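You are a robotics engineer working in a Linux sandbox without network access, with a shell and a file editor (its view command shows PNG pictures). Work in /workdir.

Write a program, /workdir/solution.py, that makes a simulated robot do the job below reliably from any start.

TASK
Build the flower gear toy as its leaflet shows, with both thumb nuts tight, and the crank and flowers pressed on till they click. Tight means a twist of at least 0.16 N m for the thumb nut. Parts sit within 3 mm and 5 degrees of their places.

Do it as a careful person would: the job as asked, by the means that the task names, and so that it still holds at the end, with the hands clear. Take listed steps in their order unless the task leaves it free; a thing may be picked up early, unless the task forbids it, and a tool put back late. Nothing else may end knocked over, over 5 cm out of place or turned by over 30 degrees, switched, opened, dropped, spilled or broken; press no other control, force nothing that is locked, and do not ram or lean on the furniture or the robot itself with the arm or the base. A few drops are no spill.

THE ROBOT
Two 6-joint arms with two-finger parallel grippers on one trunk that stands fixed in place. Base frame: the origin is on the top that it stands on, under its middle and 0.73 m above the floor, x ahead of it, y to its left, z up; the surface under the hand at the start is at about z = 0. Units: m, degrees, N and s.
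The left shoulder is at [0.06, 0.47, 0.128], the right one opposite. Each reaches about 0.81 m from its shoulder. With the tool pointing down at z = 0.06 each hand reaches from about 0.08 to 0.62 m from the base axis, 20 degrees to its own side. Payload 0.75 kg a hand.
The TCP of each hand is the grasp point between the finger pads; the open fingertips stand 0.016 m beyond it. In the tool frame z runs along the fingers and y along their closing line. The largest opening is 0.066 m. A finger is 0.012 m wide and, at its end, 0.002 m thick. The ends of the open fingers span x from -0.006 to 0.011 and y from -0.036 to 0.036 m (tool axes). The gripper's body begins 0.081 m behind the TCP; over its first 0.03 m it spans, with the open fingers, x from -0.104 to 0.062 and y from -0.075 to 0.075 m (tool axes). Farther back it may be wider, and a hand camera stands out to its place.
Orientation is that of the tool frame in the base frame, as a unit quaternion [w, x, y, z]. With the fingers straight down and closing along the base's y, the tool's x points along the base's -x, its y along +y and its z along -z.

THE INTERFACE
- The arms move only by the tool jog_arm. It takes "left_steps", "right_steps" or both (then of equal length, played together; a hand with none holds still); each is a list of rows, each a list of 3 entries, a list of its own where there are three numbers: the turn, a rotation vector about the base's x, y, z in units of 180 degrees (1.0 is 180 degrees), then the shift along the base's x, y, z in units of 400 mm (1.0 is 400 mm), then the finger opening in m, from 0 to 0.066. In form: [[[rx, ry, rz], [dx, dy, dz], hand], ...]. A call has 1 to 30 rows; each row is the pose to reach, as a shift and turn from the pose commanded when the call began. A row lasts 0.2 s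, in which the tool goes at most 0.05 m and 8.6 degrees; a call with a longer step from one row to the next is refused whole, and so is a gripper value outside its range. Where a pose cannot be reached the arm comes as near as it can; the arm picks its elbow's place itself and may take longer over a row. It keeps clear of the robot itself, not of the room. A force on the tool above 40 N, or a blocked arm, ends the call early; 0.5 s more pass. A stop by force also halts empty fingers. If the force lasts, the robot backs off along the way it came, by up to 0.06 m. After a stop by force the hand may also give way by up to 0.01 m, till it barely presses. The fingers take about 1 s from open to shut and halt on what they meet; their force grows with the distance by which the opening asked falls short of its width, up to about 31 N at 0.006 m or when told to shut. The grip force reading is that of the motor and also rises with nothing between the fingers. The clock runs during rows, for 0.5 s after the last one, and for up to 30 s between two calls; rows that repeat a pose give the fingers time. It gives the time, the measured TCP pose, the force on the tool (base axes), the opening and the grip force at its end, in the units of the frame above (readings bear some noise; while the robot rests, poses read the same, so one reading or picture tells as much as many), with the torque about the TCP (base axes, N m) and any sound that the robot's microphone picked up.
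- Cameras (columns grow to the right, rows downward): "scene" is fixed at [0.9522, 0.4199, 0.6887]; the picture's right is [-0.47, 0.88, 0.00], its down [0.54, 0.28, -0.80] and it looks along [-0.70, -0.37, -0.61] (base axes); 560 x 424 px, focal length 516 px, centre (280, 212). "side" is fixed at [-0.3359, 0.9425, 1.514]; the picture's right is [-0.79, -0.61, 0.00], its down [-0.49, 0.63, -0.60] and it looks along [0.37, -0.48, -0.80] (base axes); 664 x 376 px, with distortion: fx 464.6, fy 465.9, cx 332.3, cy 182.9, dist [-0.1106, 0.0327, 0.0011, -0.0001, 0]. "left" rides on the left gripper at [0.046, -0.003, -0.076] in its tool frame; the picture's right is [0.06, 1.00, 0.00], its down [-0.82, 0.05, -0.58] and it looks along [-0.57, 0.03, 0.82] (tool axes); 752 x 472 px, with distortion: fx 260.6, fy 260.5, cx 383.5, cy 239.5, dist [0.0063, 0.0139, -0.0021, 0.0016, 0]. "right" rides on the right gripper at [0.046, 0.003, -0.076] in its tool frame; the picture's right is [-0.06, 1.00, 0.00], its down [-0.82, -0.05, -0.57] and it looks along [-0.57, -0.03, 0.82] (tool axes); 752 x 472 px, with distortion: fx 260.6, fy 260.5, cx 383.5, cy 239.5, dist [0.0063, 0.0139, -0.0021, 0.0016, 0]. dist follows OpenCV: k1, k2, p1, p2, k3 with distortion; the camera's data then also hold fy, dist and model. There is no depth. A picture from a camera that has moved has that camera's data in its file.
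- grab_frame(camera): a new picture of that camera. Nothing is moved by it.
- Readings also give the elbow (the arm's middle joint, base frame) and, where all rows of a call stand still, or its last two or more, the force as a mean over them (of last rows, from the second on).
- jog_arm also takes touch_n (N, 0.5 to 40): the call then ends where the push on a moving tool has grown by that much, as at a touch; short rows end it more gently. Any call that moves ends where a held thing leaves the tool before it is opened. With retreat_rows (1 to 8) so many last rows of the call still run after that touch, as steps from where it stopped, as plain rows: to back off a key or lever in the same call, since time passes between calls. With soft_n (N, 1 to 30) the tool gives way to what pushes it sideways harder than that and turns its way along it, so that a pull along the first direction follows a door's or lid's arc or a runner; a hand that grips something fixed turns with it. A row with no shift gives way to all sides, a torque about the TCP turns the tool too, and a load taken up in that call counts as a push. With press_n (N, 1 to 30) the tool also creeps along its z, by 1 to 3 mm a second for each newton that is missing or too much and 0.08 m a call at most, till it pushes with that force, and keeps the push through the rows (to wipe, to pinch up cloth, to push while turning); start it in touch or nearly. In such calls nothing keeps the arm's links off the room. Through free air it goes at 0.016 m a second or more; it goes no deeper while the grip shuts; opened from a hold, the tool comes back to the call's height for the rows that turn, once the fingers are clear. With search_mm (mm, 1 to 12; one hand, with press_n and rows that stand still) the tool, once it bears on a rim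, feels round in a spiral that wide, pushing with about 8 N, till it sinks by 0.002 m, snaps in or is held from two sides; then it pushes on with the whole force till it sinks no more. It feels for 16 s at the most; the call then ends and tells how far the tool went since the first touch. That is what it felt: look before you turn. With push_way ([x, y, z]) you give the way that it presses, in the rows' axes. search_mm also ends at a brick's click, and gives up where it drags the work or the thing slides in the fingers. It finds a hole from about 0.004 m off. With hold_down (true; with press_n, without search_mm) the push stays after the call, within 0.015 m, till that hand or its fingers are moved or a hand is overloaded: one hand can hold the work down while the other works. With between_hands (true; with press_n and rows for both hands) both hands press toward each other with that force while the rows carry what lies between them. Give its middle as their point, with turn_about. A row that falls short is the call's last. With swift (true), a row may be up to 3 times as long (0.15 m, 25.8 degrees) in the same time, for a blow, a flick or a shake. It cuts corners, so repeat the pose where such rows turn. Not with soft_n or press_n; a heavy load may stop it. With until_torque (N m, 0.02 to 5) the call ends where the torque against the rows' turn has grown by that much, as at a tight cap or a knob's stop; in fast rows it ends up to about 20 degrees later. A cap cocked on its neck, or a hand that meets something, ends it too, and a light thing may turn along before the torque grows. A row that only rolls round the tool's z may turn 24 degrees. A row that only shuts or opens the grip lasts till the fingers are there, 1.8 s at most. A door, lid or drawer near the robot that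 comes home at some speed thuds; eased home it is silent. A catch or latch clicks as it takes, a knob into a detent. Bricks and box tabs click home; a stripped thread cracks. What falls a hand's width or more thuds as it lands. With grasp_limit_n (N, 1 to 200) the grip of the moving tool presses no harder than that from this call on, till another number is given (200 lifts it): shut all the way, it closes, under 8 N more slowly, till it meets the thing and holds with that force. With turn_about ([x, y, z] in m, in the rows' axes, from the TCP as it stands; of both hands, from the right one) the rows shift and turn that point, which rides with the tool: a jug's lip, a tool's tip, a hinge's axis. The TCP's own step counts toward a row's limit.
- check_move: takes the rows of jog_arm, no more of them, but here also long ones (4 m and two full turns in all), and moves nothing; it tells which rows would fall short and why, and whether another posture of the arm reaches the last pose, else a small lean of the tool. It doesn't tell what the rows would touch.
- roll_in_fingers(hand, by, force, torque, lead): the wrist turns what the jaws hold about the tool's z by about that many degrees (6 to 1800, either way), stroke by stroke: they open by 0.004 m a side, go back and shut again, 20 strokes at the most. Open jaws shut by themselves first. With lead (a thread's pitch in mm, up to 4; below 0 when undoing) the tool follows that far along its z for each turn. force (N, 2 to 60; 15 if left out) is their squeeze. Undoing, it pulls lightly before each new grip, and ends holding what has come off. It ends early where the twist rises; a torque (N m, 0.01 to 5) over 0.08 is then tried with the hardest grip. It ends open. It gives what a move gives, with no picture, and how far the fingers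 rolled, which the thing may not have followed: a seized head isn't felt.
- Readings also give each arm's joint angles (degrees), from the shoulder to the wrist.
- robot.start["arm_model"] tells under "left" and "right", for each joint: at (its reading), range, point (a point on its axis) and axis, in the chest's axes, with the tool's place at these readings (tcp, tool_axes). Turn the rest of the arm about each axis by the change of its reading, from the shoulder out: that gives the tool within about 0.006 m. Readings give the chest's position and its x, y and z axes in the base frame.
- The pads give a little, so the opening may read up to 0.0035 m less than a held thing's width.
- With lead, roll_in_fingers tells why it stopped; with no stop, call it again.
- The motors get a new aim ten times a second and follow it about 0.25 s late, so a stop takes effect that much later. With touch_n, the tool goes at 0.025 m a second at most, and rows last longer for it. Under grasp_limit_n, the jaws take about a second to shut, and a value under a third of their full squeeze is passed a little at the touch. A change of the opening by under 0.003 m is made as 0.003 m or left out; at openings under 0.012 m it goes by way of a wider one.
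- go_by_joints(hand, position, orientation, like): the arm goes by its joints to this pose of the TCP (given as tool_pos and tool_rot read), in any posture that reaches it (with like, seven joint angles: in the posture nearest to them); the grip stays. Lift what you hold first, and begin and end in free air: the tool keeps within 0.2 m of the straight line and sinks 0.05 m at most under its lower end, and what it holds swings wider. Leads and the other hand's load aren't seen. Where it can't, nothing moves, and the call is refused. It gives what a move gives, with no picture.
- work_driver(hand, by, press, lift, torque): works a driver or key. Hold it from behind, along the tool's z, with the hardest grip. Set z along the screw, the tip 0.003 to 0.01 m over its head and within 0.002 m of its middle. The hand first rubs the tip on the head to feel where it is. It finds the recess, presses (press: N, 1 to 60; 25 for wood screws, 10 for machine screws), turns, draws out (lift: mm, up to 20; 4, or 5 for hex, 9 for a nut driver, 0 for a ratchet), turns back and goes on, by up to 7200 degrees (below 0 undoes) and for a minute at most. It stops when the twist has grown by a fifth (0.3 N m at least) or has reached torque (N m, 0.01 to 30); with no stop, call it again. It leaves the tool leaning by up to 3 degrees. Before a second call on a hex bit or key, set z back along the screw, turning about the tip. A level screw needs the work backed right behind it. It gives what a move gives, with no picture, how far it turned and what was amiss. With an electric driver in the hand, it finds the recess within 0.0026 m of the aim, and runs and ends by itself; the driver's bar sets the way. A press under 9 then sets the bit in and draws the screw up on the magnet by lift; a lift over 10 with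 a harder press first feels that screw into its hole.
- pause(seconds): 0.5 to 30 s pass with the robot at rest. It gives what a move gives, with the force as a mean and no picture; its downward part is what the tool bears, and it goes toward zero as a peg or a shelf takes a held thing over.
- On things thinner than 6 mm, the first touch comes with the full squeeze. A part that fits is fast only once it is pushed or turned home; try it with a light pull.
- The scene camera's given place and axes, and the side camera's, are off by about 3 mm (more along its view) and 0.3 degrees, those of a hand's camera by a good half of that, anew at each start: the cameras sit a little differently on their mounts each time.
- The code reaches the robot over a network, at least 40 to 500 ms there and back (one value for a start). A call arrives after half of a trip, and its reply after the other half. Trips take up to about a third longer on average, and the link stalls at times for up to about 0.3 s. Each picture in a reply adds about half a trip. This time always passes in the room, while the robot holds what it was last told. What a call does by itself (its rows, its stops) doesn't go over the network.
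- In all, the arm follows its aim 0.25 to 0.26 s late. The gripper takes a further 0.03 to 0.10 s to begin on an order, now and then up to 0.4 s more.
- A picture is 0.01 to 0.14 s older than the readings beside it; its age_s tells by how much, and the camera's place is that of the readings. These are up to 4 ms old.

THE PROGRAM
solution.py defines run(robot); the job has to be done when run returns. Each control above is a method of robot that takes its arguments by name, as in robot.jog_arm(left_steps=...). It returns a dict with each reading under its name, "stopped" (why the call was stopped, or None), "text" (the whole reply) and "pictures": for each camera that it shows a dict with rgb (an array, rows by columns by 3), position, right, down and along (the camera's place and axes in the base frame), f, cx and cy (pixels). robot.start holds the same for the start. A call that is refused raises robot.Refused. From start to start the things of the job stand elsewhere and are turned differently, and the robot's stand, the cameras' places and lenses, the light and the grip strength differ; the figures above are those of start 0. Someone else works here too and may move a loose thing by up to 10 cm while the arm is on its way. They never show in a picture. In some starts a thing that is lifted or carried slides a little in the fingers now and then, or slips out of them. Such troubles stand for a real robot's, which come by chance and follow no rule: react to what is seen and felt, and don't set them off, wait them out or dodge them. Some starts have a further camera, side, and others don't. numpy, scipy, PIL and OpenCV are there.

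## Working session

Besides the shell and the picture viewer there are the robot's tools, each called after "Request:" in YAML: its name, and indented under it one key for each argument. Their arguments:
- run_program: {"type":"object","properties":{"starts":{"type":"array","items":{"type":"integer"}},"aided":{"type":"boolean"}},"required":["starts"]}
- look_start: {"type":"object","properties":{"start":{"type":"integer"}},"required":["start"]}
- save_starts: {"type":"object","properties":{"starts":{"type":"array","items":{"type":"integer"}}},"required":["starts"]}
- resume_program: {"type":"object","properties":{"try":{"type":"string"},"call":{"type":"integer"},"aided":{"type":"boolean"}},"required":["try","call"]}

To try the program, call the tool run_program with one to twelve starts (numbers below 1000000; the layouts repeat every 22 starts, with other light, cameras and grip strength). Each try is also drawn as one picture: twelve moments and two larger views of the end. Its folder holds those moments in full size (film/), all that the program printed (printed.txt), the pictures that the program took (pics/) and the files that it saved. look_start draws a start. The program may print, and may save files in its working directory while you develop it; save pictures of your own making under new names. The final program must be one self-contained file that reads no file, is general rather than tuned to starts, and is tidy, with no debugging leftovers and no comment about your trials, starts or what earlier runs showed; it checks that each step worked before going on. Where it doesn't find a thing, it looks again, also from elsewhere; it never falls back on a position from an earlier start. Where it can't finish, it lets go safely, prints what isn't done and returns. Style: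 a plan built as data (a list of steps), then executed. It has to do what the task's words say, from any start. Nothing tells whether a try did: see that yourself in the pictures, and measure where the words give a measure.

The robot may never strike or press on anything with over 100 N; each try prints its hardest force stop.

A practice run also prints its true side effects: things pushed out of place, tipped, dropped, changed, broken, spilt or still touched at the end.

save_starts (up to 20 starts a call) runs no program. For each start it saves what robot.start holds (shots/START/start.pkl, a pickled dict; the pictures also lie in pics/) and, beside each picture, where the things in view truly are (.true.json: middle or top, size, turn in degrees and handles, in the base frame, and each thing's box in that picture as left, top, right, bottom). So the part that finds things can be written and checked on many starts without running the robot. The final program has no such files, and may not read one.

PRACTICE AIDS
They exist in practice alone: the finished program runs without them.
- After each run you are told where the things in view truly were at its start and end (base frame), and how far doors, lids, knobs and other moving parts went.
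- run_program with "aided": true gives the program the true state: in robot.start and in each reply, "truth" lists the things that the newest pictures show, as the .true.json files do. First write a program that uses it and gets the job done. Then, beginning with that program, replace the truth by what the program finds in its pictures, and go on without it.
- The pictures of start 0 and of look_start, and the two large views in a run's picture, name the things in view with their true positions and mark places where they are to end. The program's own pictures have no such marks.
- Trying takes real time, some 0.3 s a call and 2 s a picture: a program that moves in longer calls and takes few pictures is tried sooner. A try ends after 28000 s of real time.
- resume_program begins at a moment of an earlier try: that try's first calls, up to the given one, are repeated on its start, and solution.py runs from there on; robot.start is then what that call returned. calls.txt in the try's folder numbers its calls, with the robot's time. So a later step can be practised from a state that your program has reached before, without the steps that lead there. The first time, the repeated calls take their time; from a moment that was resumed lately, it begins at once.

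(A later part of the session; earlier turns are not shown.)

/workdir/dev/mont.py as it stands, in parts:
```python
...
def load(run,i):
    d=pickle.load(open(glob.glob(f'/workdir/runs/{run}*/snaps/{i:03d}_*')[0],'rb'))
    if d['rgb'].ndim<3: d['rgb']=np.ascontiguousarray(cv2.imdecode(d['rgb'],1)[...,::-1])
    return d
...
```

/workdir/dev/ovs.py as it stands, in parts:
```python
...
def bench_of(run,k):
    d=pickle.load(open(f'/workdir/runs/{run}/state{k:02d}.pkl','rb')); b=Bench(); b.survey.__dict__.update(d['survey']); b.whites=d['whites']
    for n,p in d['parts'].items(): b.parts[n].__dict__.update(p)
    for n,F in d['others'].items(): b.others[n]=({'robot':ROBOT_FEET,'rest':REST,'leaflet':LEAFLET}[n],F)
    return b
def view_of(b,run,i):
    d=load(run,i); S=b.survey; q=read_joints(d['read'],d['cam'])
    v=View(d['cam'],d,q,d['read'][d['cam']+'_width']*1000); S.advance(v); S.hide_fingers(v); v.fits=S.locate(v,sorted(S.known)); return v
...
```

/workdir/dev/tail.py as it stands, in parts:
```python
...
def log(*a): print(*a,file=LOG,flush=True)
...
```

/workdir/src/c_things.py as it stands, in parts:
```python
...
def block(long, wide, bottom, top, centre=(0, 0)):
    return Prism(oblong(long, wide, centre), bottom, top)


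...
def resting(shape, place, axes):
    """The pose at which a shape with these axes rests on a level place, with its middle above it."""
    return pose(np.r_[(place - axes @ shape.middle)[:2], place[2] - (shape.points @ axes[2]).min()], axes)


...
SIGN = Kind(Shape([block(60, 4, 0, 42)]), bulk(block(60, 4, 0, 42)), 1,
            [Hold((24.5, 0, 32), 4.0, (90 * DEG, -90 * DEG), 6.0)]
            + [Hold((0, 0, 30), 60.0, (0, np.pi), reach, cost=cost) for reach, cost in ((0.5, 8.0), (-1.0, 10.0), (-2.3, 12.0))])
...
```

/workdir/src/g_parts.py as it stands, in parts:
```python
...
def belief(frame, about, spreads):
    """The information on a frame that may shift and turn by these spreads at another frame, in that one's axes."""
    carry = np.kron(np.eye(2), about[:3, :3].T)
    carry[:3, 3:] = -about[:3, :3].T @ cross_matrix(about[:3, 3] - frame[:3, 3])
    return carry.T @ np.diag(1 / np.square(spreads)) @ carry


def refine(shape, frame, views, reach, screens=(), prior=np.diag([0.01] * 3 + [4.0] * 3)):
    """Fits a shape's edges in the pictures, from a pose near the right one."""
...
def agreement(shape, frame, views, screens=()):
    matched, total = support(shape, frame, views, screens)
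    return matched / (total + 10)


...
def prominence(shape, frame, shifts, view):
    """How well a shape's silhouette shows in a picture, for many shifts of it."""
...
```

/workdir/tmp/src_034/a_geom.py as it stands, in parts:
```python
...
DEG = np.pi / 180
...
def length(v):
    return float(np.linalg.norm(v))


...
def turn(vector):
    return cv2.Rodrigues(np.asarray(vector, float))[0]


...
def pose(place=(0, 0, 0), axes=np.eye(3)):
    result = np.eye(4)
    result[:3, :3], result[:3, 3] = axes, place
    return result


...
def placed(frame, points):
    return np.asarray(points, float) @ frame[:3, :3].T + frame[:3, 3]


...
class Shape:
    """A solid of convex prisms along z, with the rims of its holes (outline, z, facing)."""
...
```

```bash
cd /workdir; cat dev/tail.py; cat src/g_parts.py
```

```text
import os,pickle,time,traceback,sys,resource
np.set_printoptions(precision=2,suppress=True,linewidth=200)
def log(*a): print(*a,file=LOG,flush=True)
def show(t): return t*[1,1,1,1/DEG,1/DEG,1/DEG]
def describe(T): return 'tilt%d yaw%d'%(angle_between(T[:3,2],-Z)/DEG,np.arctan2(-T[0,1],T[1,1])/DEG)
class Rec:
    def __init__(s,r): s.r=r; s.start=r.start; s.Refused=r.Refused; s.n=0; s.last={k:v for k,v in r.start.items() if k!='pictures'}; s.log=[]; os.makedirs('snaps',exist_ok=True); s.calls=0; s.tag=''
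    def grab_frame(s,camera):
        r=s.r.grab_frame(camera=camera); s.calls+=1
        d=dict(r['pictures'][camera]); d.update(cam=camera,read=s.last,truth=r.get('truth'),tag=s.tag); d['rgb']=cv2.imencode('.jpg',d['rgb'][...,::-1],[1,97,cv2.IMWRITE_JPEG_SAMPLING_FACTOR,cv2.IMWRITE_JPEG_SAMPLING_FACTOR_444])[1]
        pickle.dump(d,open(f'snaps/{s.n:03d}_{camera}.pkl','wb')); s.n+=1
        return r
    def __getattr__(s,name):
        f=getattr(s.r,name)
        def g(**kw):
            r=f(**kw); s.calls+=1
            s.last={k:v for k,v in r.items() if k not in('pictures','truth')}
            s.log.append((s.calls,name,kw,s.last))
            extra=[l for l in r['text'].split('\n') if not l.startswith(('t:','left_','right_','chest','left joints','right joints'))]
            if extra: log('   >>',s.calls,name,' | '.join(extra)[:300])
            return r
        return g
def state_of(crew):
    b=crew.bench
    return dict(survey=b.survey.__dict__,parts={n:{k:v for k,v in p.__dict__.items() if k not in('survey','kind')} for n,p in b.parts.items()},whites=b.whites,others={k:v[1] for k,v in b.others.items()},
        hands={h:dict(aim=a.aim,grip=a.grip,seats=a.seats,joints=a.joints) for h,a in crew.hands.items()},calls=crew.robot.calls)
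def restore(crew,d):
    b=crew.bench; b.survey.__dict__.update(d['survey']); b.whites=d['whites']
    for n,p in d['parts'].items(): b.parts[n].__dict__.update(p)
    for k,F in d['others'].items(): b.others[k]=({'robot':ROBOT_FEET,'rest':REST,'leaflet':LEAFLET}[k],F)
    for h,a in d['hands'].items(): crew.hands[h].__dict__.update(a)
    crew.robot.calls=d['calls']
def run(robot):
    global LOG
    LOG=open('log.txt','w'); robot=Rec(robot); crew=Crew(robot); first=0; t0=time.time()
    if 'resume' in OPTS:
        r,*k=OPTS['resume'].split(':'); first=int(k[-1]); restore(crew,pickle.load(open(f'/workdir/runs/{r}/state{int(k[0]):02d}.pkl','rb')))
    try:
        for k,(name,*args) in enumerate(PLAN):
            if k<first or k in eval(OPTS.get('skip','()')): continue
            pickle.dump(state_of(crew),open(f'state{k:02d}.pkl','wb'))
            if k>=int(OPTS.get('stop',99)): break
            log('STEP',k,name,args,'call',robot.calls,'t',robot.last['t'],'real %.0f cpu %.0f'%(time.time()-t0,time.process_time()))
            if not crew.do(name,*args): print('GAVE UP at',k,name,args); log('GAVE UP'); pickle.dump(state_of(crew),open('state99.pkl','wb')); break
        pickle.dump(state_of(crew),open(f'state{len(PLAN):02d}.pkl','wb'))
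        if 'stop' not in OPTS: crew.withdraw()
        log('END call',robot.calls,'real %.0f cpu %.0f'%(time.time()-t0,time.process_time()),'MB',resource.getrusage(0).ru_maxrss//1000)
    except Exception as e:
        pickle.dump(state_of(crew),open('state99.pkl','wb')); log('call',robot.calls)
        log(traceback.format_exc()); print('FAILED at step',k,name,args,repr(e))
    pickle.dump(robot.log,open('log.pkl','wb'))
from f_arm import *
from scipy import ndimage
from scipy.spatial import ConvexHull


# ---------------------------------------------------------------- finding the parts

# Bands of hue (from, to) with their least saturation, and whether the colour may burn out to white.
TINTS = {"red": ([(-5, 13, 0.42)], False), "pink": ([(-40, -5, 0.09)], True), "green": ([(90, 150, 0.18)], False),
         "blue": ([(205, 232, 0.3)], False), "yellow": ([(43, 68, 0.22), (37, 62, 0.58)], True)}


def table_white(view, survey):
    """The colour of the bare table, scaled to a green of one; None if too little of it is in view."""
    grid = np.stack(np.meshgrid(np.arange(120, 440, 8.0), np.arange(-520, 520, 8.0), [0.0]), -1).reshape(-1, 3)
    hidden = view.blind.copy()
    for name in survey.known:
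        view.paint(hidden, placed(survey.frame(name), SCENERY[name].corners[0] * [1.06, 1.25, 1]))
    grid = grid[view.shows(grid, hidden)]
    if len(grid) < 100:
        return None
    colours = sampled(view.rgb, view.pixels(grid)[None])[0] + 1.0
    return np.median(colours / colours[:, 1:2], 0)


def tinted(view, tint, white, with_glare=False):
    """The mask of the pixels that have this tint."""
    if not view.masks:
        hue, saturation, value = cv2.split(cv2.cvtColor(np.float32(view.rgb / white / 255), cv2.COLOR_RGB2HSV))
        for name, (bands, _) in TINTS.items():
            mask = np.any([((hue - low) % 360 < high - low) & (saturation > least) for low, high, least in bands], 0)
            mask = (mask & (value > 0.16) & (view.blind == 0)).astype(np.uint8)
            view.masks[name] = cv2.morphologyEx(mask, cv2.MORPH_OPEN, np.ones((2, 2)))
    if with_glare and TINTS[tint][1]:
        return view.masks[tint] | ((view.rgb.min(2) > 205) & (view.blind == 0))
    return view.masks[tint]


def clearance(points, solids, enough=15.0):
    """The least distance of the points from the table and the solids, counted up to enough; below 0 inside."""
    least = min(points[:, 2].min(), enough)
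    for shape, frame in solids:
        local, margin = placed(inverse(frame), points), max(least, 0)
        local = local[((local > shape.low - margin) & (local < shape.high + margin)).all(1)]
        if len(local):
            least = min(least, -shape.depths(local).max())
    return float(least)


def part_edges(view, shape, frame, reach, screens=()):
    """Matches the edges of a shape that no screen (shape, frame) hides. Gives the match and the shape's points."""
    points, ways, outer = shape.edges(placed(inverse(frame), view.eye))
    world = placed(frame, points)
    for other, place in screens:
        if len(world):
            into = inverse(place)
            clear = other.first_hit(placed(into, view.eye), placed(into, world)) > 0.99
            points, ways, outer, world = points[clear], ways[clear], outer[clear], world[clear]
    edges = Edges(view, view.rgb, world, ways @ frame[:3, :3].T, reach, least=5.0)
    edges.outer = outer
    return edges, points


def belief(frame, about, spreads):
    """The information on a frame that may shift and turn by these spreads at another frame, in that one's axes."""
    carry = np.kron(np.eye(2), about[:3, :3].T)
    carry[:3, 3:] = -about[:3, :3].T @ cross_matrix(about[:3, 3] - frame[:3, 3])
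    return carry.T @ np.diag(1 / np.square(spreads)) @ carry


def refine(shape, frame, views, reach, screens=(), prior=np.diag([0.01] * 3 + [4.0] * 3)):
    """Fits a shape's edges in the pictures, from a pose near the right one."""
    start = frame
    for reach in shrinking(reach):
        matches = [part_edges(view, shape, frame, reach, screens) for view in views]
        for _ in range(3):
            information, pull = prior.copy(), prior @ twist_between(frame, start)
            for edges, points in matches:
                gaps, slope, at = edges.misfit(placed(frame, points))
                rows = twist_slope(slope, at, frame[:3, 3])
                weights = np.minimum(edges.strength / 25, 1) * np.where(edges.outer, 1, 0.5)
                weighted = rows.T * robust_weights(gaps, reach / 2.5) * weights[edges.found]
                information += weighted @ rows
                pull += weighted @ gaps
            frame = nudged(frame, np.linalg.solve(information, pull))
    return frame


def support(shape, frame, views, screens=()):
    """How much of a shape's edges the pictures show in their places, and how much they should."""
    matched = total = 0.0
    for view in views:
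        edges, _ = part_edges(view, shape, frame, 2, screens)
        weights = np.where(edges.outer, 1, 0.5)
        matched += (weights * edges.found * np.exp(-0.5 * (edges.offsets / 0.6) ** 2) * np.minimum(edges.strength / 15, 1)).sum()
        total += (weights * edges.open).sum()
    return np.array([matched, total])


def agreement(shape, frame, views, screens=()):
    matched, total = support(shape, frame, views, screens)
    return matched / (total + 10)


def best_fit(shape, frames, views, screens):
    """The one of these poses that the pictures agree with best, and how well."""
    return max(((frame, agreement(shape, frame, views, screens)) for frame in frames), key=lambda result: result[1])


def tip_shift(view, frame, way):
    """How far along a way the tip of a held axle shows beside its supposed place; 0 if it does not show."""
    points, ways, outer = AXLE.shape.edges(placed(inverse(frame), view.eye))
    tip, shifts, scores = outer & (ways[:, 2] == 0) & (points[:, 2] < 2), np.arange(-7, 7.1, 0.2), []
    darkness = view.rgb @ np.float32([-1, -0.6, 0])
    for shift in shifts:
        edges = Edges(view, darkness, placed(frame, points[tip]) + shift * way, ways[tip] @ frame[:3, :3].T, 2, least=2.0)
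        scores.append((edges.found * np.exp(-0.5 * (edges.offsets / 0.8) ** 2) * np.minimum(edges.strength / 6, 1)).sum())
    best = np.argmax(scores * np.exp(-0.5 * (shifts / 6) ** 2))
    log("  tip", "%.1f %.2f" % (shifts[best], scores[best] / max(tip.sum(), 1)), tip.sum())  #dbg
    return shifts[best] if scores[best] > 0.4 * max(tip.sum(), 5) else 0.0


def prominence(shape, frame, shifts, view):
    """How well a shape's silhouette shows in a picture, for many shifts of it."""
    points, ways, outer = shape.edges(placed(inverse(frame), view.eye))
    some = np.flatnonzero(outer)[np.linspace(0, outer.sum() - 1, 36).astype(int)]
    points, ways = placed(frame, points[some]), ways[some] @ frame[:3, :3].T
    across = 1.4 * unit(np.cross(points - view.eye, ways))
    one, other = (view.pixels(shifts[:, None] + points + side * across) for side in (-1, 1))
    steps = np.abs(np.float32(sampled(view.rgb, one)) - sampled(view.rgb, other)).sum(2)
    return np.where(sampled(view.blind, one, cv2.INTER_NEAREST, 1), 0.2, np.minimum(steps / 30, 1)).mean(1)


def gleam(frame, shifts, view):
    """How well an axle shows as a bright streak that stops at its ends, for many shifts of it."""
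    line = placed(frame, np.outer(np.r_[np.linspace(2, AXLE_LENGTH - 2, 11), -4, AXLE_LENGTH + 4], Z))
    across = unit(np.cross(line - view.eye, frame[:3, 2]))
    *core, one, other = (np.float32(sampled(view.rgb, view.pixels(shifts[:, None] + line + side * across), outside=(255,) * 3)).min(2)
                         for side in (-1, 0, 1, -4.2, 4.2))
    ridge = np.clip((np.max(core, 0) - np.maximum(one, other) - 5) / 30, 0, 1)
    return ridge[:, :-2].mean(1) - 0.3 * ridge[:, -2:].sum(1)


def coloured_spots(views, masks, base):
    """Places over the table or the base where the pictures agree on a coloured patch, the best first."""
    grid = np.stack(np.meshgrid(np.arange(70, 570, 4.0), np.arange(-610, 610, 4.0), [10.0, 20.0, 30.0], indexing="ij"), -1)
    grid[(np.abs(placed(inverse(base), grid)[..., :2]) < np.array(BASE_SIZE) / 2).all(-1), 2] += BASE_TOP
    hits, seen = np.zeros((2,) + grid.shape[:3])
    for view, mask in zip(views, masks):
        at = view.pixels(grid.reshape(len(grid), -1, 3))
        weight = (200 / np.linalg.norm(grid - view.eye, axis=-1)) ** 2
        hits += weight * sampled(mask, at, cv2.INTER_NEAREST).reshape(weight.shape)
        seen += weight * (sampled(view.blind, at, cv2.INTER_NEAREST, 1) == 0).reshape(weight.shape)
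    votes = ndimage.uniform_filter(hits / (seen + 0.15), (5, 5, 1))
    peaks = (votes == ndimage.maximum_filter(votes, (9, 9, 5))) & (votes > 0.18)
    return list(grid[peaks][np.argsort(-votes[peaks])])


def patch_at(view, mask, spot, radius):
    """The outline (pixels) of the coloured patch at a spot, and which of its corners are its own."""
    sight = turn_onto(Z, unit(spot - view.eye))
    near, core = np.zeros((2,) + mask.shape, np.uint8)
    view.paint(near, spot + lifted(circle(radius + 12), 0) @ sight.T)
    view.paint(core, spot + lifted(circle(0.6 * radius), 0) @ sight.T)
    count, labels = cv2.connectedComponents(mask & near)
    sizes = np.bincount(labels[core > 0], minlength=count + 1)[1:]
    if sizes.max() < 15:
        return np.zeros((0, 2)), np.zeros(0, bool)
    patch = np.isin(labels, 1 + np.flatnonzero(sizes > 0.15 * sizes.max()))
    hull = cv2.convexHull(np.argwhere(patch)[:, ::-1].astype(np.int32))[:, 0]
    return hull, cv2.dilate(view.blind | (1 - near), np.ones((5, 5)))[hull[:, 1], hull[:, 0]] == 0


def tangent_planes(views, masks, spot, radius):
    """Planes through the eyes that touch the coloured patch: outward normals, and distances from the spot."""
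    planes = [np.zeros((0, 4))]
    for view, mask in zip(views, masks):
        hull, own = patch_at(view, mask, spot, radius)
        if len(hull):
            sight, ways = turn_onto(Z, unit(spot - view.eye)), circle(1.0, corners=12)
            rays = view.rays(hull) @ sight
            reach = rays[:, :2] / rays[:, 2:] @ ways.T
            normals = (unit(np.c_[ways, -reach.max(0)]) @ sight.T)[own[reach.argmax(0)]]
            planes.append(np.c_[normals, normals @ (view.eye - spot)])
    return np.concatenate(planes)


def attitudes(count, spins):
    """Turns that point z evenly all round, upright first, each with these spins about z."""
    heights = np.linspace(1, -1, count)
    azimuths = np.arange(count) * np.pi * (3 - np.sqrt(5))
    return Rotation.from_euler("ZYZ", [(azimuth, np.arccos(height), spin - azimuth)
                                       for azimuth, height in zip(azimuths, heights) for spin in spins]).as_matrix()


def coloured_hull(shape):
    points = np.concatenate([corners for corners, white in zip(shape.corners, shape.white) if not white])
    return points[ConvexHull(points).vertices]


def likely_poses(kind, planes, spot, floors, count):
    """Poses of a part that fit the patch's tangent planes and reach down to one of the floors (heights)."""
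    shape, normals = kind.shape, planes[:, :3]
    points = coloured_hull(shape) - shape.middle
    turns = attitudes(240, np.arange(0, 2 * np.pi / kind.folds - 1e-6, 20 * DEG))
    left = planes[:, 3] - np.concatenate([(normals @ some @ points.T).max(2) for some in np.array_split(turns, 12)])
    weights = np.ones_like(left)
    for _ in range(5):
        weighted = normals.T * weights[:, None]
        shifts = np.linalg.solve(weighted @ normals + 0.01 * np.eye(3), weighted @ left[..., None])[..., 0]
        misses = left - shifts @ normals.T
        weights = 1 / (1 + (misses / np.where(misses < 0, 1.0, 2.0)) ** 2)
    lowest = spot[2] + shifts[:, 2] + (turns[:, 2] @ (kind.bulk.points - shape.middle).T).min(1)
    costs = (np.log1p(misses ** 2) * np.where(misses < 0, 0.6, 1)).sum(1)
    costs += 4 * np.log1p(np.abs(lowest[:, None] - floors).min(1) ** 2 / 9)
    poses, best = [], 0
    while len(poses) < count:
        poses.append(pose(spot + shifts[best] - turns[best] @ shape.middle, turns[best]))
        alike = turns[:, :, 2] @ turns[best, :, 2] > np.cos(24 * DEG)
        costs[alike & ((turns[:, :, 0] @ turns[best, :, 0] > 0.7) | (kind.folds > 1))] = np.inf
        best = np.argmin(costs)
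    return poses


def best_spin(kind, frame, views, screens):
    spins = np.arange(6 if kind.folds > 1 else 1) * 2 * np.pi / kind.folds / 6
    return best_fit(kind.shape, [frame @ flat_pose(0, 0, spin) for spin in spins], views, screens)[0]


def merit(kind, frame, views, planes, spot, solids):
    """How well a pose explains the pictures: by the edges, by the patch's outline, and by resting on something."""
    misses = planes[:, 3] - ((placed(frame, coloured_hull(kind.shape)) - spot) @ planes[:, :3].T).max(0)
    outline = np.mean(1 / (1 + (misses / np.where(misses < 0, 3.0, 2.0)) ** 2))
    gap = clearance(placed(frame, np.r_[kind.shape.points, kind.shape.edge_points]), solids)
    return agreement(kind.shape, frame, views, solids) * outline ** 0.5 / (1 + (max(abs(gap) - 1.5, 0) / 5) ** 2)


def recognise(kind, views, masks, spot, floors, solids, thorough):
    """The best pose of a part at a spot, with its merit."""
    planes = tangent_planes(views, masks, spot, kind.shape.radius)
    if len(planes) < 10:
        return 0.0, None
    results = []
    for guess in likely_poses(kind, planes, spot, floors, 20 if thorough else 5):
        for reach in (4, 7) if thorough else (4,):
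            frame = refine(kind.shape, best_spin(kind, guess, views[:2], solids), views[:3], reach, solids)
            frame = refine(kind.shape, best_spin(kind, frame, views[:2], solids), views, 3, solids)
            results.append((merit(kind, frame, views, planes, spot, solids), frame))
    worth, frame = max(results, key=lambda result: result[0])
    if kind is NUT:
        twins = frame, refine(NUT.shape, frame @ NUT_FLIP, views, 2, solids)
        frame = max(twins, key=lambda twin: support(NUT.shape, twin, views, solids) @ (1, -0.35))
    return worth, frame


def find_leaflet(views, solids):
    """The leaflet's pose (the middle of its foot, z up its face), by the brightness within its rim."""
    wide, lean = LEAFLET_SIZE[0] / 2, pose(axes=turn(-X * LEAFLET_LEAN))
    foot = np.arange(10 - wide, wide, 20)[:, None] * X
    rising = np.arange(10, 130, 12)[:, None] * lean[:3, 2]
    inner, outer = (np.r_[foot + beside, rising + half * X, rising - half * X]
                    for beside, half in ((4 * lean[:3, 2], wide - 4), (-4 * Y, wide + 4)))
    best = flat_pose(480, 0, -90 * DEG)
    for spans in ((0, 81, 12 * DEG), (210, 3, 0), (12, 6, 2 * DEG)):
        axes = [np.arange(-span, span + step / 2, step) for span, step in zip(spans, (3, 3, 0.5 * DEG))]
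        frames = best @ np.array([flat_pose(*guess) for guess in np.stack(np.meshgrid(*axes), -1).reshape(-1, 3)])
        points = np.r_[inner, outer] @ frames[:, :3, :3].transpose(0, 2, 1) + frames[:, None, :3, 3]
        contrast = np.zeros(len(frames))
        for view in views:
            hidden, at = view.blind.copy(), view.pixels(points)
            for shape, frame in solids:
                view.paint(hidden, placed(frame, shape.corners[0]))
            shown = sampled(cv2.dilate(hidden, np.ones((5, 5))), at, cv2.INTER_NEAREST, 1) == 0
            inside, outside = np.split(np.where(shown, np.log(sampled(view.rgb, at).min(2) + 10.0), np.nan), 2, 1)
            contrast += np.nansum(np.clip(inside - outside, -0.3, 0.3), 1)
        best = frames[np.argmax(contrast)]
    return best @ lean
```

```bash
cd /workdir; cat dev/ed.py; grep -v "  look" runs/047_start155/log.txt | cut -c1-200 | sed -n '/fit_sign/,$p' | head -70; grep -n "slim" src/*.py | cut -c1-170
```

```text
def sub(p,pairs):
    p='/workdir/src/'+p; s=open(p).read()
    for a,b in pairs:
        if isinstance(a,tuple):
            i=s.index(a[0]); j=s.index(a[1],i+1) if a[1] else len(s); s=s[:i]+b+s[j:]
        else:
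            assert s.count(a)==1,(p,a,s.count(a)); s=s.replace(a,b)
    open(p,'w').write(s)
STEP 3 fit_sign [] call 233 t 528.5 real 553 cpu 88
  plan 5.8 1 legs, checks 2
 leg right hold 4.0 from [ 242.84 -427.84    5.  ] tilt0 yaw90 to [241.07 -32.95  10.  ] tilt0 yaw86 (17.0, 12.0)
  before 0.77 [ 0.09  1.51 -0.81  0.33 -0.03 -0.15]
  grasp [-0.6   0.59  0.23 -0.14  0.13  0.34] width 3.0 4.0
DROP sign [ 235.42 -425.99   24.5 ]
TROUBLE fit_sign () call 243 dropped on purpose 
  fallen [ 236.06 -425.68   17.  ] [(0.58, [238.0, -427.0, 34.0], 10), (0.53, [242.0, -426.0, 26.0], 5), (0.48, [235.0, -428.0, 40.0], 4)]
  plan 13.0 1 legs, checks 24
 leg right hold 60.0 from [ 241.3  -427.57   12.8 ] tilt9 yaw1 to [240.98 -33.06  10.  ] tilt0 yaw-3 (66.0, 66.0)
  before 0.65 [-2.48 -0.07 -0.97  2.99  4.32 -0.06]
  grasp [ 0.78 -1.32  2.29  0.29  0.56  0.27] width 58.8 60.0
  peck [-0.  0.] [-0.17 -0.29  3.01 -0.    0.01  0.11] [0.2, -0.1, 9.4]
  upright [ 1.55 -4.69  9.95  0.1  -0.38 -0.28] [-1.6, -6.3, 13.1]
  down [ 1.72 -3.35  8.78  0.86 -0.29 -0.02] [-0.8, -0.2, 22.4]
  seated 0.13 [ 0.36  0.28 -1.17 -0.87 -0.42 -3.4 ]
  inspected 0.21 [-0.04 -1.1   5.04 -0.2   0.71  0.38]
TROUBLE fit_sign () call 292 the sign is not to be seen in its place 
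  fallen [241.05 -33.21  17.  ] [(0.58, [261.0, -37.0, 27.0], 90), (0.24, [240.0, -36.0, 27.0], 92), (0.22, [239.0, -37.0, 27.0], 91)]
  plan 14.6 1 legs, checks 77
 leg left hold 60.0 from [239.53 -36.26  27.14] tilt2 yaw-2 to [274.03 336.03  20.14] tilt2 yaw-2 (66.0, 66.0)
  before 0.79 [ 0.32 -0.78 -1.77  1.91  0.92 -0.33]
  grasp [ 1.28  0.07  1.21  0.04  0.17 -0.04] width 58.8 60.0
  laid at 0.048150992959026695 [-2.6, 2.1, 12.8]
  lies 0.78 [ 0.73  1.13 -1.32  1.96  2.34  0.22]
  plan 17.3 1 legs, checks 31
 leg left hold 60.0 from [274.35 335.92  20.64] tilt2 yaw-2 to [274.04 336.02  20.64] tilt2 yaw-2 (66.0, 66.0)
  before 0.86 [-0.28  0.   -2.1   0.13 -1.36  0.05]
  grasp [ 0.96  0.64  1.45 -0.2  -0.03  0.12] width 58.8 60.0
  laid at 0.09694942306152399 [-4.2, 0.8, 17.5]
  lies 0.86 [-0.89  0.2  -2.47 -0.1  -1.68  0.21]
  plan 21.5 1 legs, checks 31
 leg left hold 60.0 from [271.15 336.43  19.56] tilt0 yaw177 to [315.98 334.09  19.56] tilt0 yaw-2 (66.0, 66.0)
  before 0.77 [-1.64 -0.09 -2.52  0.28 -3.97  0.07]
  grasp [-1.57  0.13  1.72  0.4  -0.14  0.32] width 58.8 60.0
  laid at 0.889381230964279 [-1.9, 0.9, 19.5]
  lies 0.77 [ 0.12 -0.41 -3.33 -0.22  4.24 -0.3 ]
  plan 22.1 1 legs, checks 10
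 leg left hold 60.0 from [316.98 333.47  19.02] tilt3 yaw-3 to [315.93 333.83  19.02] tilt3 yaw-3 (66.0, 66.0)
  before 0.78 [-0.18  0.09 -1.71 -0.18 -0.75  0.01]
  grasp [ 1.69  0.84  2.47 -0.36  0.43  0.08] width 58.8 60.0
  laid at -0.43020950583409245 [-1.6, 1.4, 16.7]
  lies 0.77 [ 0.08 -0.59 -1.79 -0.19 -1.01 -0.09]
  plan 26.1 1 legs, checks 9
 leg left hold 60.0 from [314.37 333.01  19.  ] tilt3 yaw176 to [274.06 336.21  19.  ] tilt3 yaw-3 (66.0, 66.0)
  before 0.75 [-1.98 -0.17  0.04 -0.2  -5.17 -0.16]
  grasp [-1.5  -1.02  2.22  0.46 -0.31 -0.09] width 58.8 60.0
  laid at 0.26216692018035914 [-1.3, 0.3, 10.7]
  lies 0.78 [ 0.56 -0.2  -0.35  0.27  5.14  0.28]
  plan 32.2 1 legs, checks 68
 leg left hold 60.0 from [274.63 335.73  20.68] tilt2 yaw-2 to [274.04 336.1   20.68] tilt2 yaw-2 (66.0, 66.0)
  before 0.87 [-0.61 -0.   -2.28 -0.35 -1.95 -0.05]
  grasp [ 1.01  1.14  1.5  -0.15  0.22 -0.03] width 58.8 60.0
  laid at 0.07216663700438275 [-4.5, 2.4, 16.7]
  lies 0.87 [-0.24  0.39 -2.69  0.12 -1.79  0.25]
TROUBLE fit_sign () call 402 the sign could not be turned the right way up 
  plan 18.2 1 legs, checks 65
 leg left hold 60.0 from [272.77 336.91  19.35] tilt19 yaw-2 to [274.02 335.9   19.35] tilt19 yaw-2 (66.0, 66.0)
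  before 0.74 [ 0.19  0.02 -1.   -0.18 -0.32 -0.11]
  grasp [ 1.33  0.54  0.52  0.14 -0.02  0.08] width 58.8 60.0
  laid at -0.11343295028711253 [-7.5, 3.9, 16.3]
  lies 0.71 [1.43 0.51 0.33 0.18 3.76 0.24]
  plan 21.1 1 legs, checks 48
 leg left hold 60.0 from [275.33 335.25  22.15] tilt4 yaw177 to [315.92 333.96  22.15] tilt4 yaw-2 (66.0, 66.0)
  before 0.71 [-2.76 -0.14 -3.65  0.1  -4.36  0.08]
  grasp [-2.98 -0.15  1.83  0.36 -0.62 -0.22] width 58.8 60.0
  laid at -0.2841600094801606 [-3.7, 1.7, 11.2]
  lies 0.76 [ 2.1  -0.58 -5.19  0.16  7.72  0.12]
  plan 41.6 1 legs, checks 30
 leg left hold 60.0 from [317.11 333.3   19.02] tilt46 yaw-2 to [240.86 -33.13  10.  ] tilt40 yaw176 (66.0, 66.0)
src/h_bench.py:37:    def slim(self):
src/h_bench.py:148:        """The best pose of a slim part that stands, lies or sticks in a hole near a spot, and how well the pictures agree."""
src/j_crew.py:170:        """Seeks a slim part where it was lost, and then round about. It is taken to have toppled over its foot."""
src/j_crew.py:186:        if part.slim:
src/k_job.py:51:        if agrees < PLAUSIBLE and (not part.slim or view.fits.get(part.anchor) is False):
src/k_job.py:52:            if not part.slim:
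src/k_job.py:55:        if not part.slim:
src/k_job.py:65:            if part.slim:
src/k_job.py:75:        """Takes a picture, and measures in it how the held part sits in the fingers, unless it is too slim for that."""
src/k_job.py:77:        if not hand.held.slim:
src/k_job.py:118:        part.leave(self.bench.unsunk(part.kind.shape, frame) if part.slim else frame)
src/k_job.py:236:        hand = self.bring(part, seat, leaning=12.0 if part.lost_at is not None and part.slim else 4.0)
```

```bash
cd /workdir; sed -n '/STEP 3/,$p' runs/047_start154/log.txt | grep -n "look\|peck\|grasp\|before\|upright" | sed -n 1,60p | cut -c1-160; cat dev/mont.py | head -30
```

```text
4:  look 67 {'flower': True} 2.0
5:  before 0.84 [-0.05  0.14 -0.05 -0.33 -0.26 -0.4 ]
6:  grasp [ 0.74  1.    0.14 -0.19  0.21 -0.1 ] width 2.9 4.0
9:  look 68 {'base': True, 'flower': True, 'gear b': True, 'strip': True} 3.3
10:  look 69 {'base': True, 'flower': True, 'strip': True} 5.6
11:  look 70 {'base': True, 'flower': True, 'strip': True} 10.4
12:  look 71 {'base': True, 'flower': True, 'gear b': True, 'strip': True} 10.7
13:  look 72 {'base': True, 'flower': True, 'strip': True} 8.5
14:  look 73 {'base': True, 'flower': True} 10.7
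15:  look 74 {'base': True, 'flower': True, 'strip': True} 11.8
16:  look 75 {'base': True, 'flower': True} 4.0
17:  look 76 {'flower': True} 5.7
18:  look 77 {'flower': True} 7.4
19:  look 78 {'flower': True} 8.6
23:  look 79 {'flower': True} 5.8
24:  before 0.76 [ 0.78  0.14 -1.53 -0.33  1.85 -0.19]
25:  grasp [ 0.29 -0.92  1.86  0.38  0.8  -0.07] width 58.8 60.0
26:  look 80 {'base': True} 1.5
28:  look 81 {'base': True, 'flower': True} 5.8
32:  look 82 {'flower': False} 0.2
33:  before 0.72 [-0.84 -1.72 -3.53 -1.45  1.06 -0.51]
34:  grasp [-1.09 -0.    0.65 -0.59  0.   -0.06] width 58.8 60.0
35:  look 83 {'base': True, 'gear b': True} 4.7
36:  look 84 {'base': True, 'gear b': True} 1.1
37:  peck [-0.  0.] [-0.36 -2.14  4.21 -0.69  0.7  -0.46] [-5.6, -8.3, 9.7]
38:  look 85 {'base': True, 'gear b': True} 1.4
40:  look 86 {'base': True, 'gear b': True} 0.4
41:  peck [ 0.3  -0.01] [ 0.32 -1.57  3.48 -0.4   0.66 -0.44] [-3.7, -5.0, 8.1]
42:  upright [ 1.75 -2.94 11.46  1.02 -0.11  0.71] [-7.4, -10.1, 9.8]
45:  look 87 {'base': True, 'flower': True, 'gear b': True, 'strip': True} 1.9
46:  look 88 {'base': True, 'gear b': True} 3.4
47:  look 89 {'base': True, 'gear b': True} 2.2
48:  peck [-0.  0.] [-0.1  -2.09  3.29 -0.7   0.55 -0.54] [-3.1, -4.0, 9.1]
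49:  upright [ 1.26 -3.3  11.13  1.01 -0.37  0.62] [-2.6, -6.5, 10.3]
52:  look 90 {'base': True, 'flower': True, 'gear b': True, 'strip': True} 1.8
53:  look 91 {'base': True, 'gear b': True} 2.3
54:  look 92 {'base': True, 'gear b': True} 3.1
55:  peck [-0.  0.] [-0.54 -1.76  3.41 -0.3   0.44 -0.14] [-0.9, -2.3, 7.5]
56:  upright [-0.49 -3.58 11.19  0.86 -0.12  0.76] [-6.1, -11.0, 8.6]
59:  look 93 {'base': True, 'flower': True, 'gear b': True, 'strip': True} 1.4
60:  look 94 {'base': True, 'gear b': True} 2.7
61:  look 95 {'base': True, 'gear b': True} 0.9
62:  peck [-0.  0.] [-0.48 -1.95  3.01 -0.76  0.64 -0.66] [-6.4, -8.5, 7.9]
63:  upright [ 0.7  -3.52 10.91  0.89 -0.21  0.38] [-3.8, -7.0, 9.0]
66:  look 96 {'base': True, 'flower': True, 'gear b': True, 'strip': True} 1.6
67:  look 97 {'base': True, 'gear b': True} 2.2
68:  look 98 {'base': True, 'gear b': True} 0.8
69:  peck [-0.  0.] [-0.8  -1.74  3.21 -0.31  0.71 -0.21] [-1.9, -3.1, 8.2]
70:  upright [ 0.07 -3.83 10.81  0.85 -0.12  0.66] [-6.2, -10.3, 9.1]
73:  look 99 {'base': True, 'flower': True, 'gear b': True, 'strip': True} 0.8
74:  look 100 {'base': True, 'gear b': True} 1.8
75:  look 101 {'base': True, 'gear b': True} 1.0
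76:  peck [-0.  0.] [-0.87 -1.86  3.3  -0.35  0.2  -0.12] [0.3, -1.4, 6.7]
77:  upright [ 0.26 -2.84 10.71  0.85 -0.04  0.77] [-5.0, -9.7, 8.5]
81:  look 102 {'flower': True} 2.8
83:  look 103 {'flower': True} 9.1
import sys,glob,pickle,cv2,numpy as np
def mont(ims,cols,out,labels=None):
    ims=[np.ascontiguousarray(i) for i in ims]
    h=max(i.shape[0] for i in ims); w=max(i.shape[1] for i in ims)
    rows=(len(ims)+cols-1)//cols
    M=np.zeros((rows*h,cols*w,3),np.uint8)
    for k,i in enumerate(ims):
        i=i.copy()
        if labels: cv2.putText(i,str(labels[k]),(3,14),0,0.5,(255,0,255),1)
        M[k//cols*h:k//cols*h+i.shape[0],k%cols*w:k%cols*w+i.shape[1]]=i
    cv2.imwrite(out,M[...,::-1])
def load(run,i):
    d=pickle.load(open(glob.glob(f'/workdir/runs/{run}*/snaps/{i:03d}_*')[0],'rb'))
    if d['rgb'].ndim<3: d['rgb']=np.ascontiguousarray(cv2.imdecode(d['rgb'],1)[...,::-1])
    return d
if __name__=='__main__':
    run=sys.argv[1]; idx=eval(sys.argv[2]); cols=int(sys.argv[3]); crop=eval(sys.argv[4]) if len(sys.argv)>4 else (0,0,752,472); sc=float(sys.argv[5]) if len(sys.argv)>5 else 1
    ims=[load(run,i)['rgb'][crop[1]:crop[3],crop[0]:crop[2]] for i in idx]
    if sc!=1: ims=[cv2.resize(i,None,fx=sc,fy=sc,interpolation=cv2.INTER_CUBIC if sc>1 else cv2.INTER_AREA) for i in ims]
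    mont(ims,cols,'/workdir/tmp/a.png',list(idx))
```

```bash
cd /workdir; python3 dev/mont.py 047_start154 "[82,83,84,87]" 2 && cp tmp/a.png tmp/b.png; cat dev/t_held.py | head -40; cat dev/ovs.py | head -40
```

```text
from ovs import *
ims=[]
for run,st,i in eval(sys.argv[1]):
    d=load(run,i); ims.append(cv2.resize(d['rgb'][150:330,290:480],None,fx=2,fy=2,interpolation=cv2.INTER_CUBIC))
    print(run,i,d['read'][d['cam']+'_tool_pos'],d['read'][d['cam']+'_width'],[(t['centre'],t['tilt']) for t in d['truth'] if 'nut' in t['name']])
mont(ims,4,'/workdir/tmp/a.png')
"""python3 ovs.py RUN STATE snap[,snap] [crop] [scale]: overlays known parts and fixtures"""
import sys,pickle; sys.path.insert(0,'/workdir/src')
from k_job import *
from mont import load,mont
np.set_printoptions(precision=2,suppress=True,linewidth=200)
def bench_of(run,k):
    d=pickle.load(open(f'/workdir/runs/{run}/state{k:02d}.pkl','rb')); b=Bench(); b.survey.__dict__.update(d['survey']); b.whites=d['whites']
    for n,p in d['parts'].items(): b.parts[n].__dict__.update(p)
    for n,F in d['others'].items(): b.others[n]=({'robot':ROBOT_FEET,'rest':REST,'leaflet':LEAFLET}[n],F)
    return b
def view_of(b,run,i):
    d=load(run,i); S=b.survey; q=read_joints(d['read'],d['cam'])
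    v=View(d['cam'],d,q,d['read'][d['cam']+'_width']*1000); S.advance(v); S.hide_fingers(v); v.fits=S.locate(v,sorted(S.known)); return v
def draw(v,things,crop,sc):
    im=cv2.resize(v.rgb[crop[1]:crop[3],crop[0]:crop[2]],None,fx=sc,fy=sc,interpolation=cv2.INTER_CUBIC)
    for shape,F in things:
        p=placed(F,shape.edges(placed(inverse(F),v.eye))[0]); p=p[v.ahead(p)[:,2]>10]
        for q in v.pixels(p):
            if np.abs(q).max()<3000: cv2.circle(im,tuple(np.round((q-crop[:2]+0.5)*sc-0.5).astype(int)),0,(0,255,0),-1)
    return im
if __name__=='__main__':
    run=sys.argv[1]; b=bench_of(run,int(sys.argv[2])); crop=eval(sys.argv[4]) if len(sys.argv)>4 else (0,0,752,472); sc=float(sys.argv[5]) if len(sys.argv)>5 else 1.5
    ims=[]
    for i in eval('['+sys.argv[3]+']'):
        v=view_of(b,run,i); print(i,v.fits); ims.append(draw(v,[(p.kind.shape,p.frame) for p in b.seen_parts()],crop,sc))
    mont(ims,2 if len(ims)>1 else 1,'/workdir/tmp/a.png')
```

View /workdir/tmp/b.png

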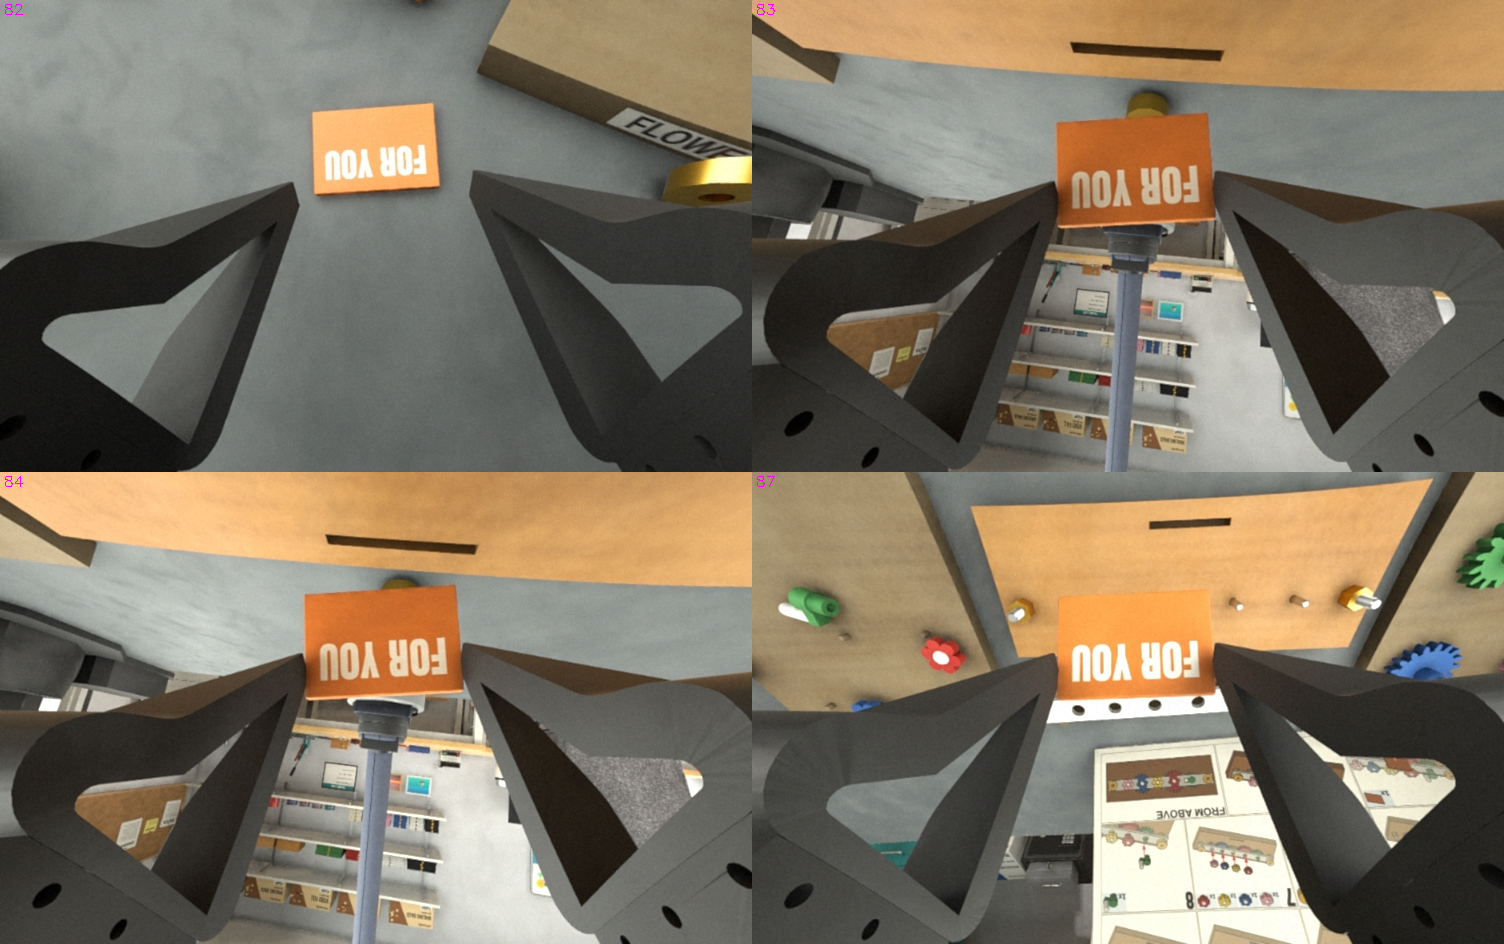

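```bash
cd /workdir/dev; cat > t_sign4.py <<'E'
from ovs import *
def qmat(q): return Rotation.from_quat(np.r_[q[1:],q[0]]).as_matrix()
run=sys.argv[1]; b=bench_of(run,3)
ims=[]
for i in eval(sys.argv[2]):
    d=load(run,i); t=[t for t in d['truth'] if 'sign' in t['name']]
    print(i,{k:v for k,v in t[0].items() if k not in('box',)} if t else None)
E
python3 t_sign4.py 047_start154 "[67,79,81,82,83,84,85,86,87]"
```

```text
67 {'name': 'gift sign', 'centre': [0.235, -0.4, 0.026], 'size': [0.06, 0.004, 0.042], 'yaw': -90.0, 'tilt': 0, 'foot_top_z': [0.005, 0.047]}
79 {'name': 'gift sign', 'centre': [0.215, -0.402, 0.019], 'size': [0.06, 0.004, 0.042], 'yaw': -91.0, 'tilt': 90, 'foot_top_z': [0.017, 0.021]}
81 {'name': 'gift sign', 'centre': [0.14, -0.192, 0.002], 'size': [0.06, 0.004, 0.042], 'yaw': -60.0, 'tilt': 90, 'foot_top_z': [0.0, 0.004]}
82 {'name': 'gift sign', 'centre': [0.14, -0.192, 0.002], 'size': [0.06, 0.004, 0.042], 'yaw': -60.0, 'tilt': 90, 'foot_top_z': [0.0, 0.004]}
83 {'name': 'gift sign', 'centre': [0.235, -0.02, 0.072], 'size': [0.06, 0.004, 0.042], 'yaw': -92.0, 'tilt': 9, 'foot_top_z': [0.047, 0.098]}
84 {'name': 'gift sign', 'centre': [0.237, -0.017, 0.065], 'size': [0.06, 0.004, 0.042], 'yaw': -92.0, 'tilt': 10, 'foot_top_z': [0.039, 0.09]}
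85 {'name': 'gift sign', 'centre': [0.236, -0.018, 0.048], 'size': [0.06, 0.004, 0.042], 'yaw': -94.0, 'tilt': 6, 'foot_top_z': [0.024, 0.072]}
86 {'name': 'gift sign', 'centre': [0.235, -0.018, 0.066], 'size': [0.06, 0.004, 0.042], 'yaw': -92.0, 'tilt': 8, 'foot_top_z': [0.041, 0.091]}
87 {'name': 'gift sign', 'centre': [0.276, -0.063, 0.168], 'size': [0.06, 0.004, 0.042], 'yaw': 89.0, 'tilt': 47, 'foot_top_z': [0.152, 0.184]}
```

```bash
cd /workdir/dev; cat > t_sign5.py <<'E'
from ovs import *
import glob
rows=[]
for run in ('047_start154','047_start155'):
  b=bench_of(run,3); S=b.survey; n=len(glob.glob(f'/workdir/runs/{run}/snaps/*'))
  first=[int(l.split()[1]) for l in open(f'/workdir/runs/{run}/log.txt').read().split('STEP 3')[1].split('\n') if l.startswith('  look')]
  for i in first:
    d=load(run,i); v=view_of(b,run,i)
    t=[t for t in d['truth'] if 'sign' in t['name']]
    if not t or t[0]['tilt']!=90 or abs(t[0]['centre'][2]-0.019)>0.0006 or v.width<62: continue
    t=t[0]; bd=[x for x in d['truth'] if ('flower' in x['name'] or 'gear' in x['name']) and ('board' in x['name'] or 'tray' in x['name'])]
    c=np.array(t['centre'])*1000; name='flower board' if c[1]<0 else 'gear board'
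    if not v.fits.get(name) or length(v.eye-c)>200: continue
    best=None
    for dx in range(-12,13,3):
      for dy in range(-12,13,3):
        F=resting(SIGN.shape,np.r_[c[:2]+(dx,dy),17],turn(Z*t['yaw']*DEG)@turn(X*np.pi/2))
        p=prominence(SIGN.shape,F,np.zeros((1,3)),v)[0]
        if best is None or p>best[0]: best=(p,F)
    M=pose(placed(best[1],SIGN.shape.middle))
    F=refine(SIGN.shape,best[1],[v],8,(),belief(best[1],M,np.r_[5,5,0.01,0.001,0.001,0.1]))
    G=refine(SIGN.shape,F,[v],3,(),belief(F,M,np.r_[5,5,5,0.001,0.001,0.1]))
    out=[]
    for w,h in ((60,42),(59.5,42),(59,42),(60,41.5),(60,41),(59.5,41.5),(59,41),(58.5,40.5)):
        sh=Shape([block(w,4,21-h/2,21+h/2)]); H=refine(sh,F,[v],3,(),belief(F,M,np.r_[5,5,0.01,0.001,0.001,0.1])); out.append(agreement(sh,H,[v]))
    print(run,i,'dist %.0f'%length(v.eye-c),'%.2f %.2f'%(agreement(SIGN.shape,F,[v]),agreement(SIGN.shape,G,[v])),'z %.2f'%placed(G,SIGN.shape.middle)[2],np.array(out)); rows.append(out)
print(np.mean(rows,0))
E
python3 t_sign5.py 2>&1 | tail -40
```

```text
047_start154 76 dist 158 0.86 0.86 z 18.98 [0.86 0.82 0.72 0.77 0.59 0.72 0.45 0.57]
047_start154 77 dist 133 0.70 0.74 z 18.57 [0.69 0.6  0.54 0.78 0.63 0.67 0.47 0.33]
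047_start154 78 dist 151 0.79 0.89 z 18.07 [0.8  0.85 0.78 0.83 0.65 0.87 0.62 0.64]
047_start154 79 dist 129 0.68 0.70 z 18.61 [0.68 0.57 0.49 0.79 0.7  0.67 0.53 0.4 ]
047_start155 111 dist 127 0.58 0.75 z 17.88 [0.6  0.63 0.5  0.75 0.74 0.79 0.62 0.45]
047_start155 112 dist 127 0.76 0.87 z 18.26 [0.76 0.76 0.63 0.84 0.67 0.83 0.54 0.49]
047_start155 114 dist 126 0.72 0.86 z 18.12 [0.73 0.75 0.62 0.83 0.67 0.86 0.55 0.49]
047_start155 115 dist 134 0.66 0.67 z 18.81 [0.66 0.59 0.51 0.62 0.8  0.55 0.63 0.58]
047_start155 117 dist 129 0.54 0.67 z 18.06 [0.54 0.62 0.52 0.58 0.68 0.66 0.64 0.62]
047_start155 118 dist 131 0.63 0.69 z 18.32 [0.63 0.64 0.52 0.73 0.77 0.75 0.65 0.46]
047_start155 120 dist 130 0.57 0.68 z 18.08 [0.58 0.63 0.52 0.62 0.75 0.69 0.69 0.52]
047_start155 121 dist 128 0.63 0.68 z 18.43 [0.63 0.61 0.49 0.74 0.75 0.73 0.56 0.43]
047_start155 123 dist 124 0.57 0.68 z 18.15 [0.58 0.63 0.49 0.69 0.74 0.74 0.64 0.45]
047_start155 124 dist 127 0.69 0.87 z 17.97 [0.69 0.76 0.63 0.8  0.63 0.87 0.58 0.48]
047_start155 126 dist 125 0.67 0.88 z 17.94 [0.67 0.75 0.63 0.8  0.64 0.88 0.59 0.39]
047_start155 135 dist 123 0.61 0.75 z 18.27 [0.61 0.69 0.56 0.68 0.66 0.75 0.6  0.41]
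047_start155 137 dist 123 0.49 0.56 z 18.29 [0.49 0.56 0.44 0.48 0.49 0.56 0.43 0.43]
047_start155 138 dist 135 0.69 0.70 z 18.72 [0.69 0.65 0.55 0.67 0.69 0.62 0.53 0.64]
047_start155 140 dist 128 0.47 0.67 z 17.79 [0.47 0.6  0.55 0.54 0.44 0.66 0.53 0.62]
047_start155 141 dist 135 0.60 0.84 z 18.10 [0.61 0.72 0.78 0.65 0.66 0.76 0.82 0.71]
[0.65 0.67 0.57 0.71 0.67 0.73 0.58 0.51]
```

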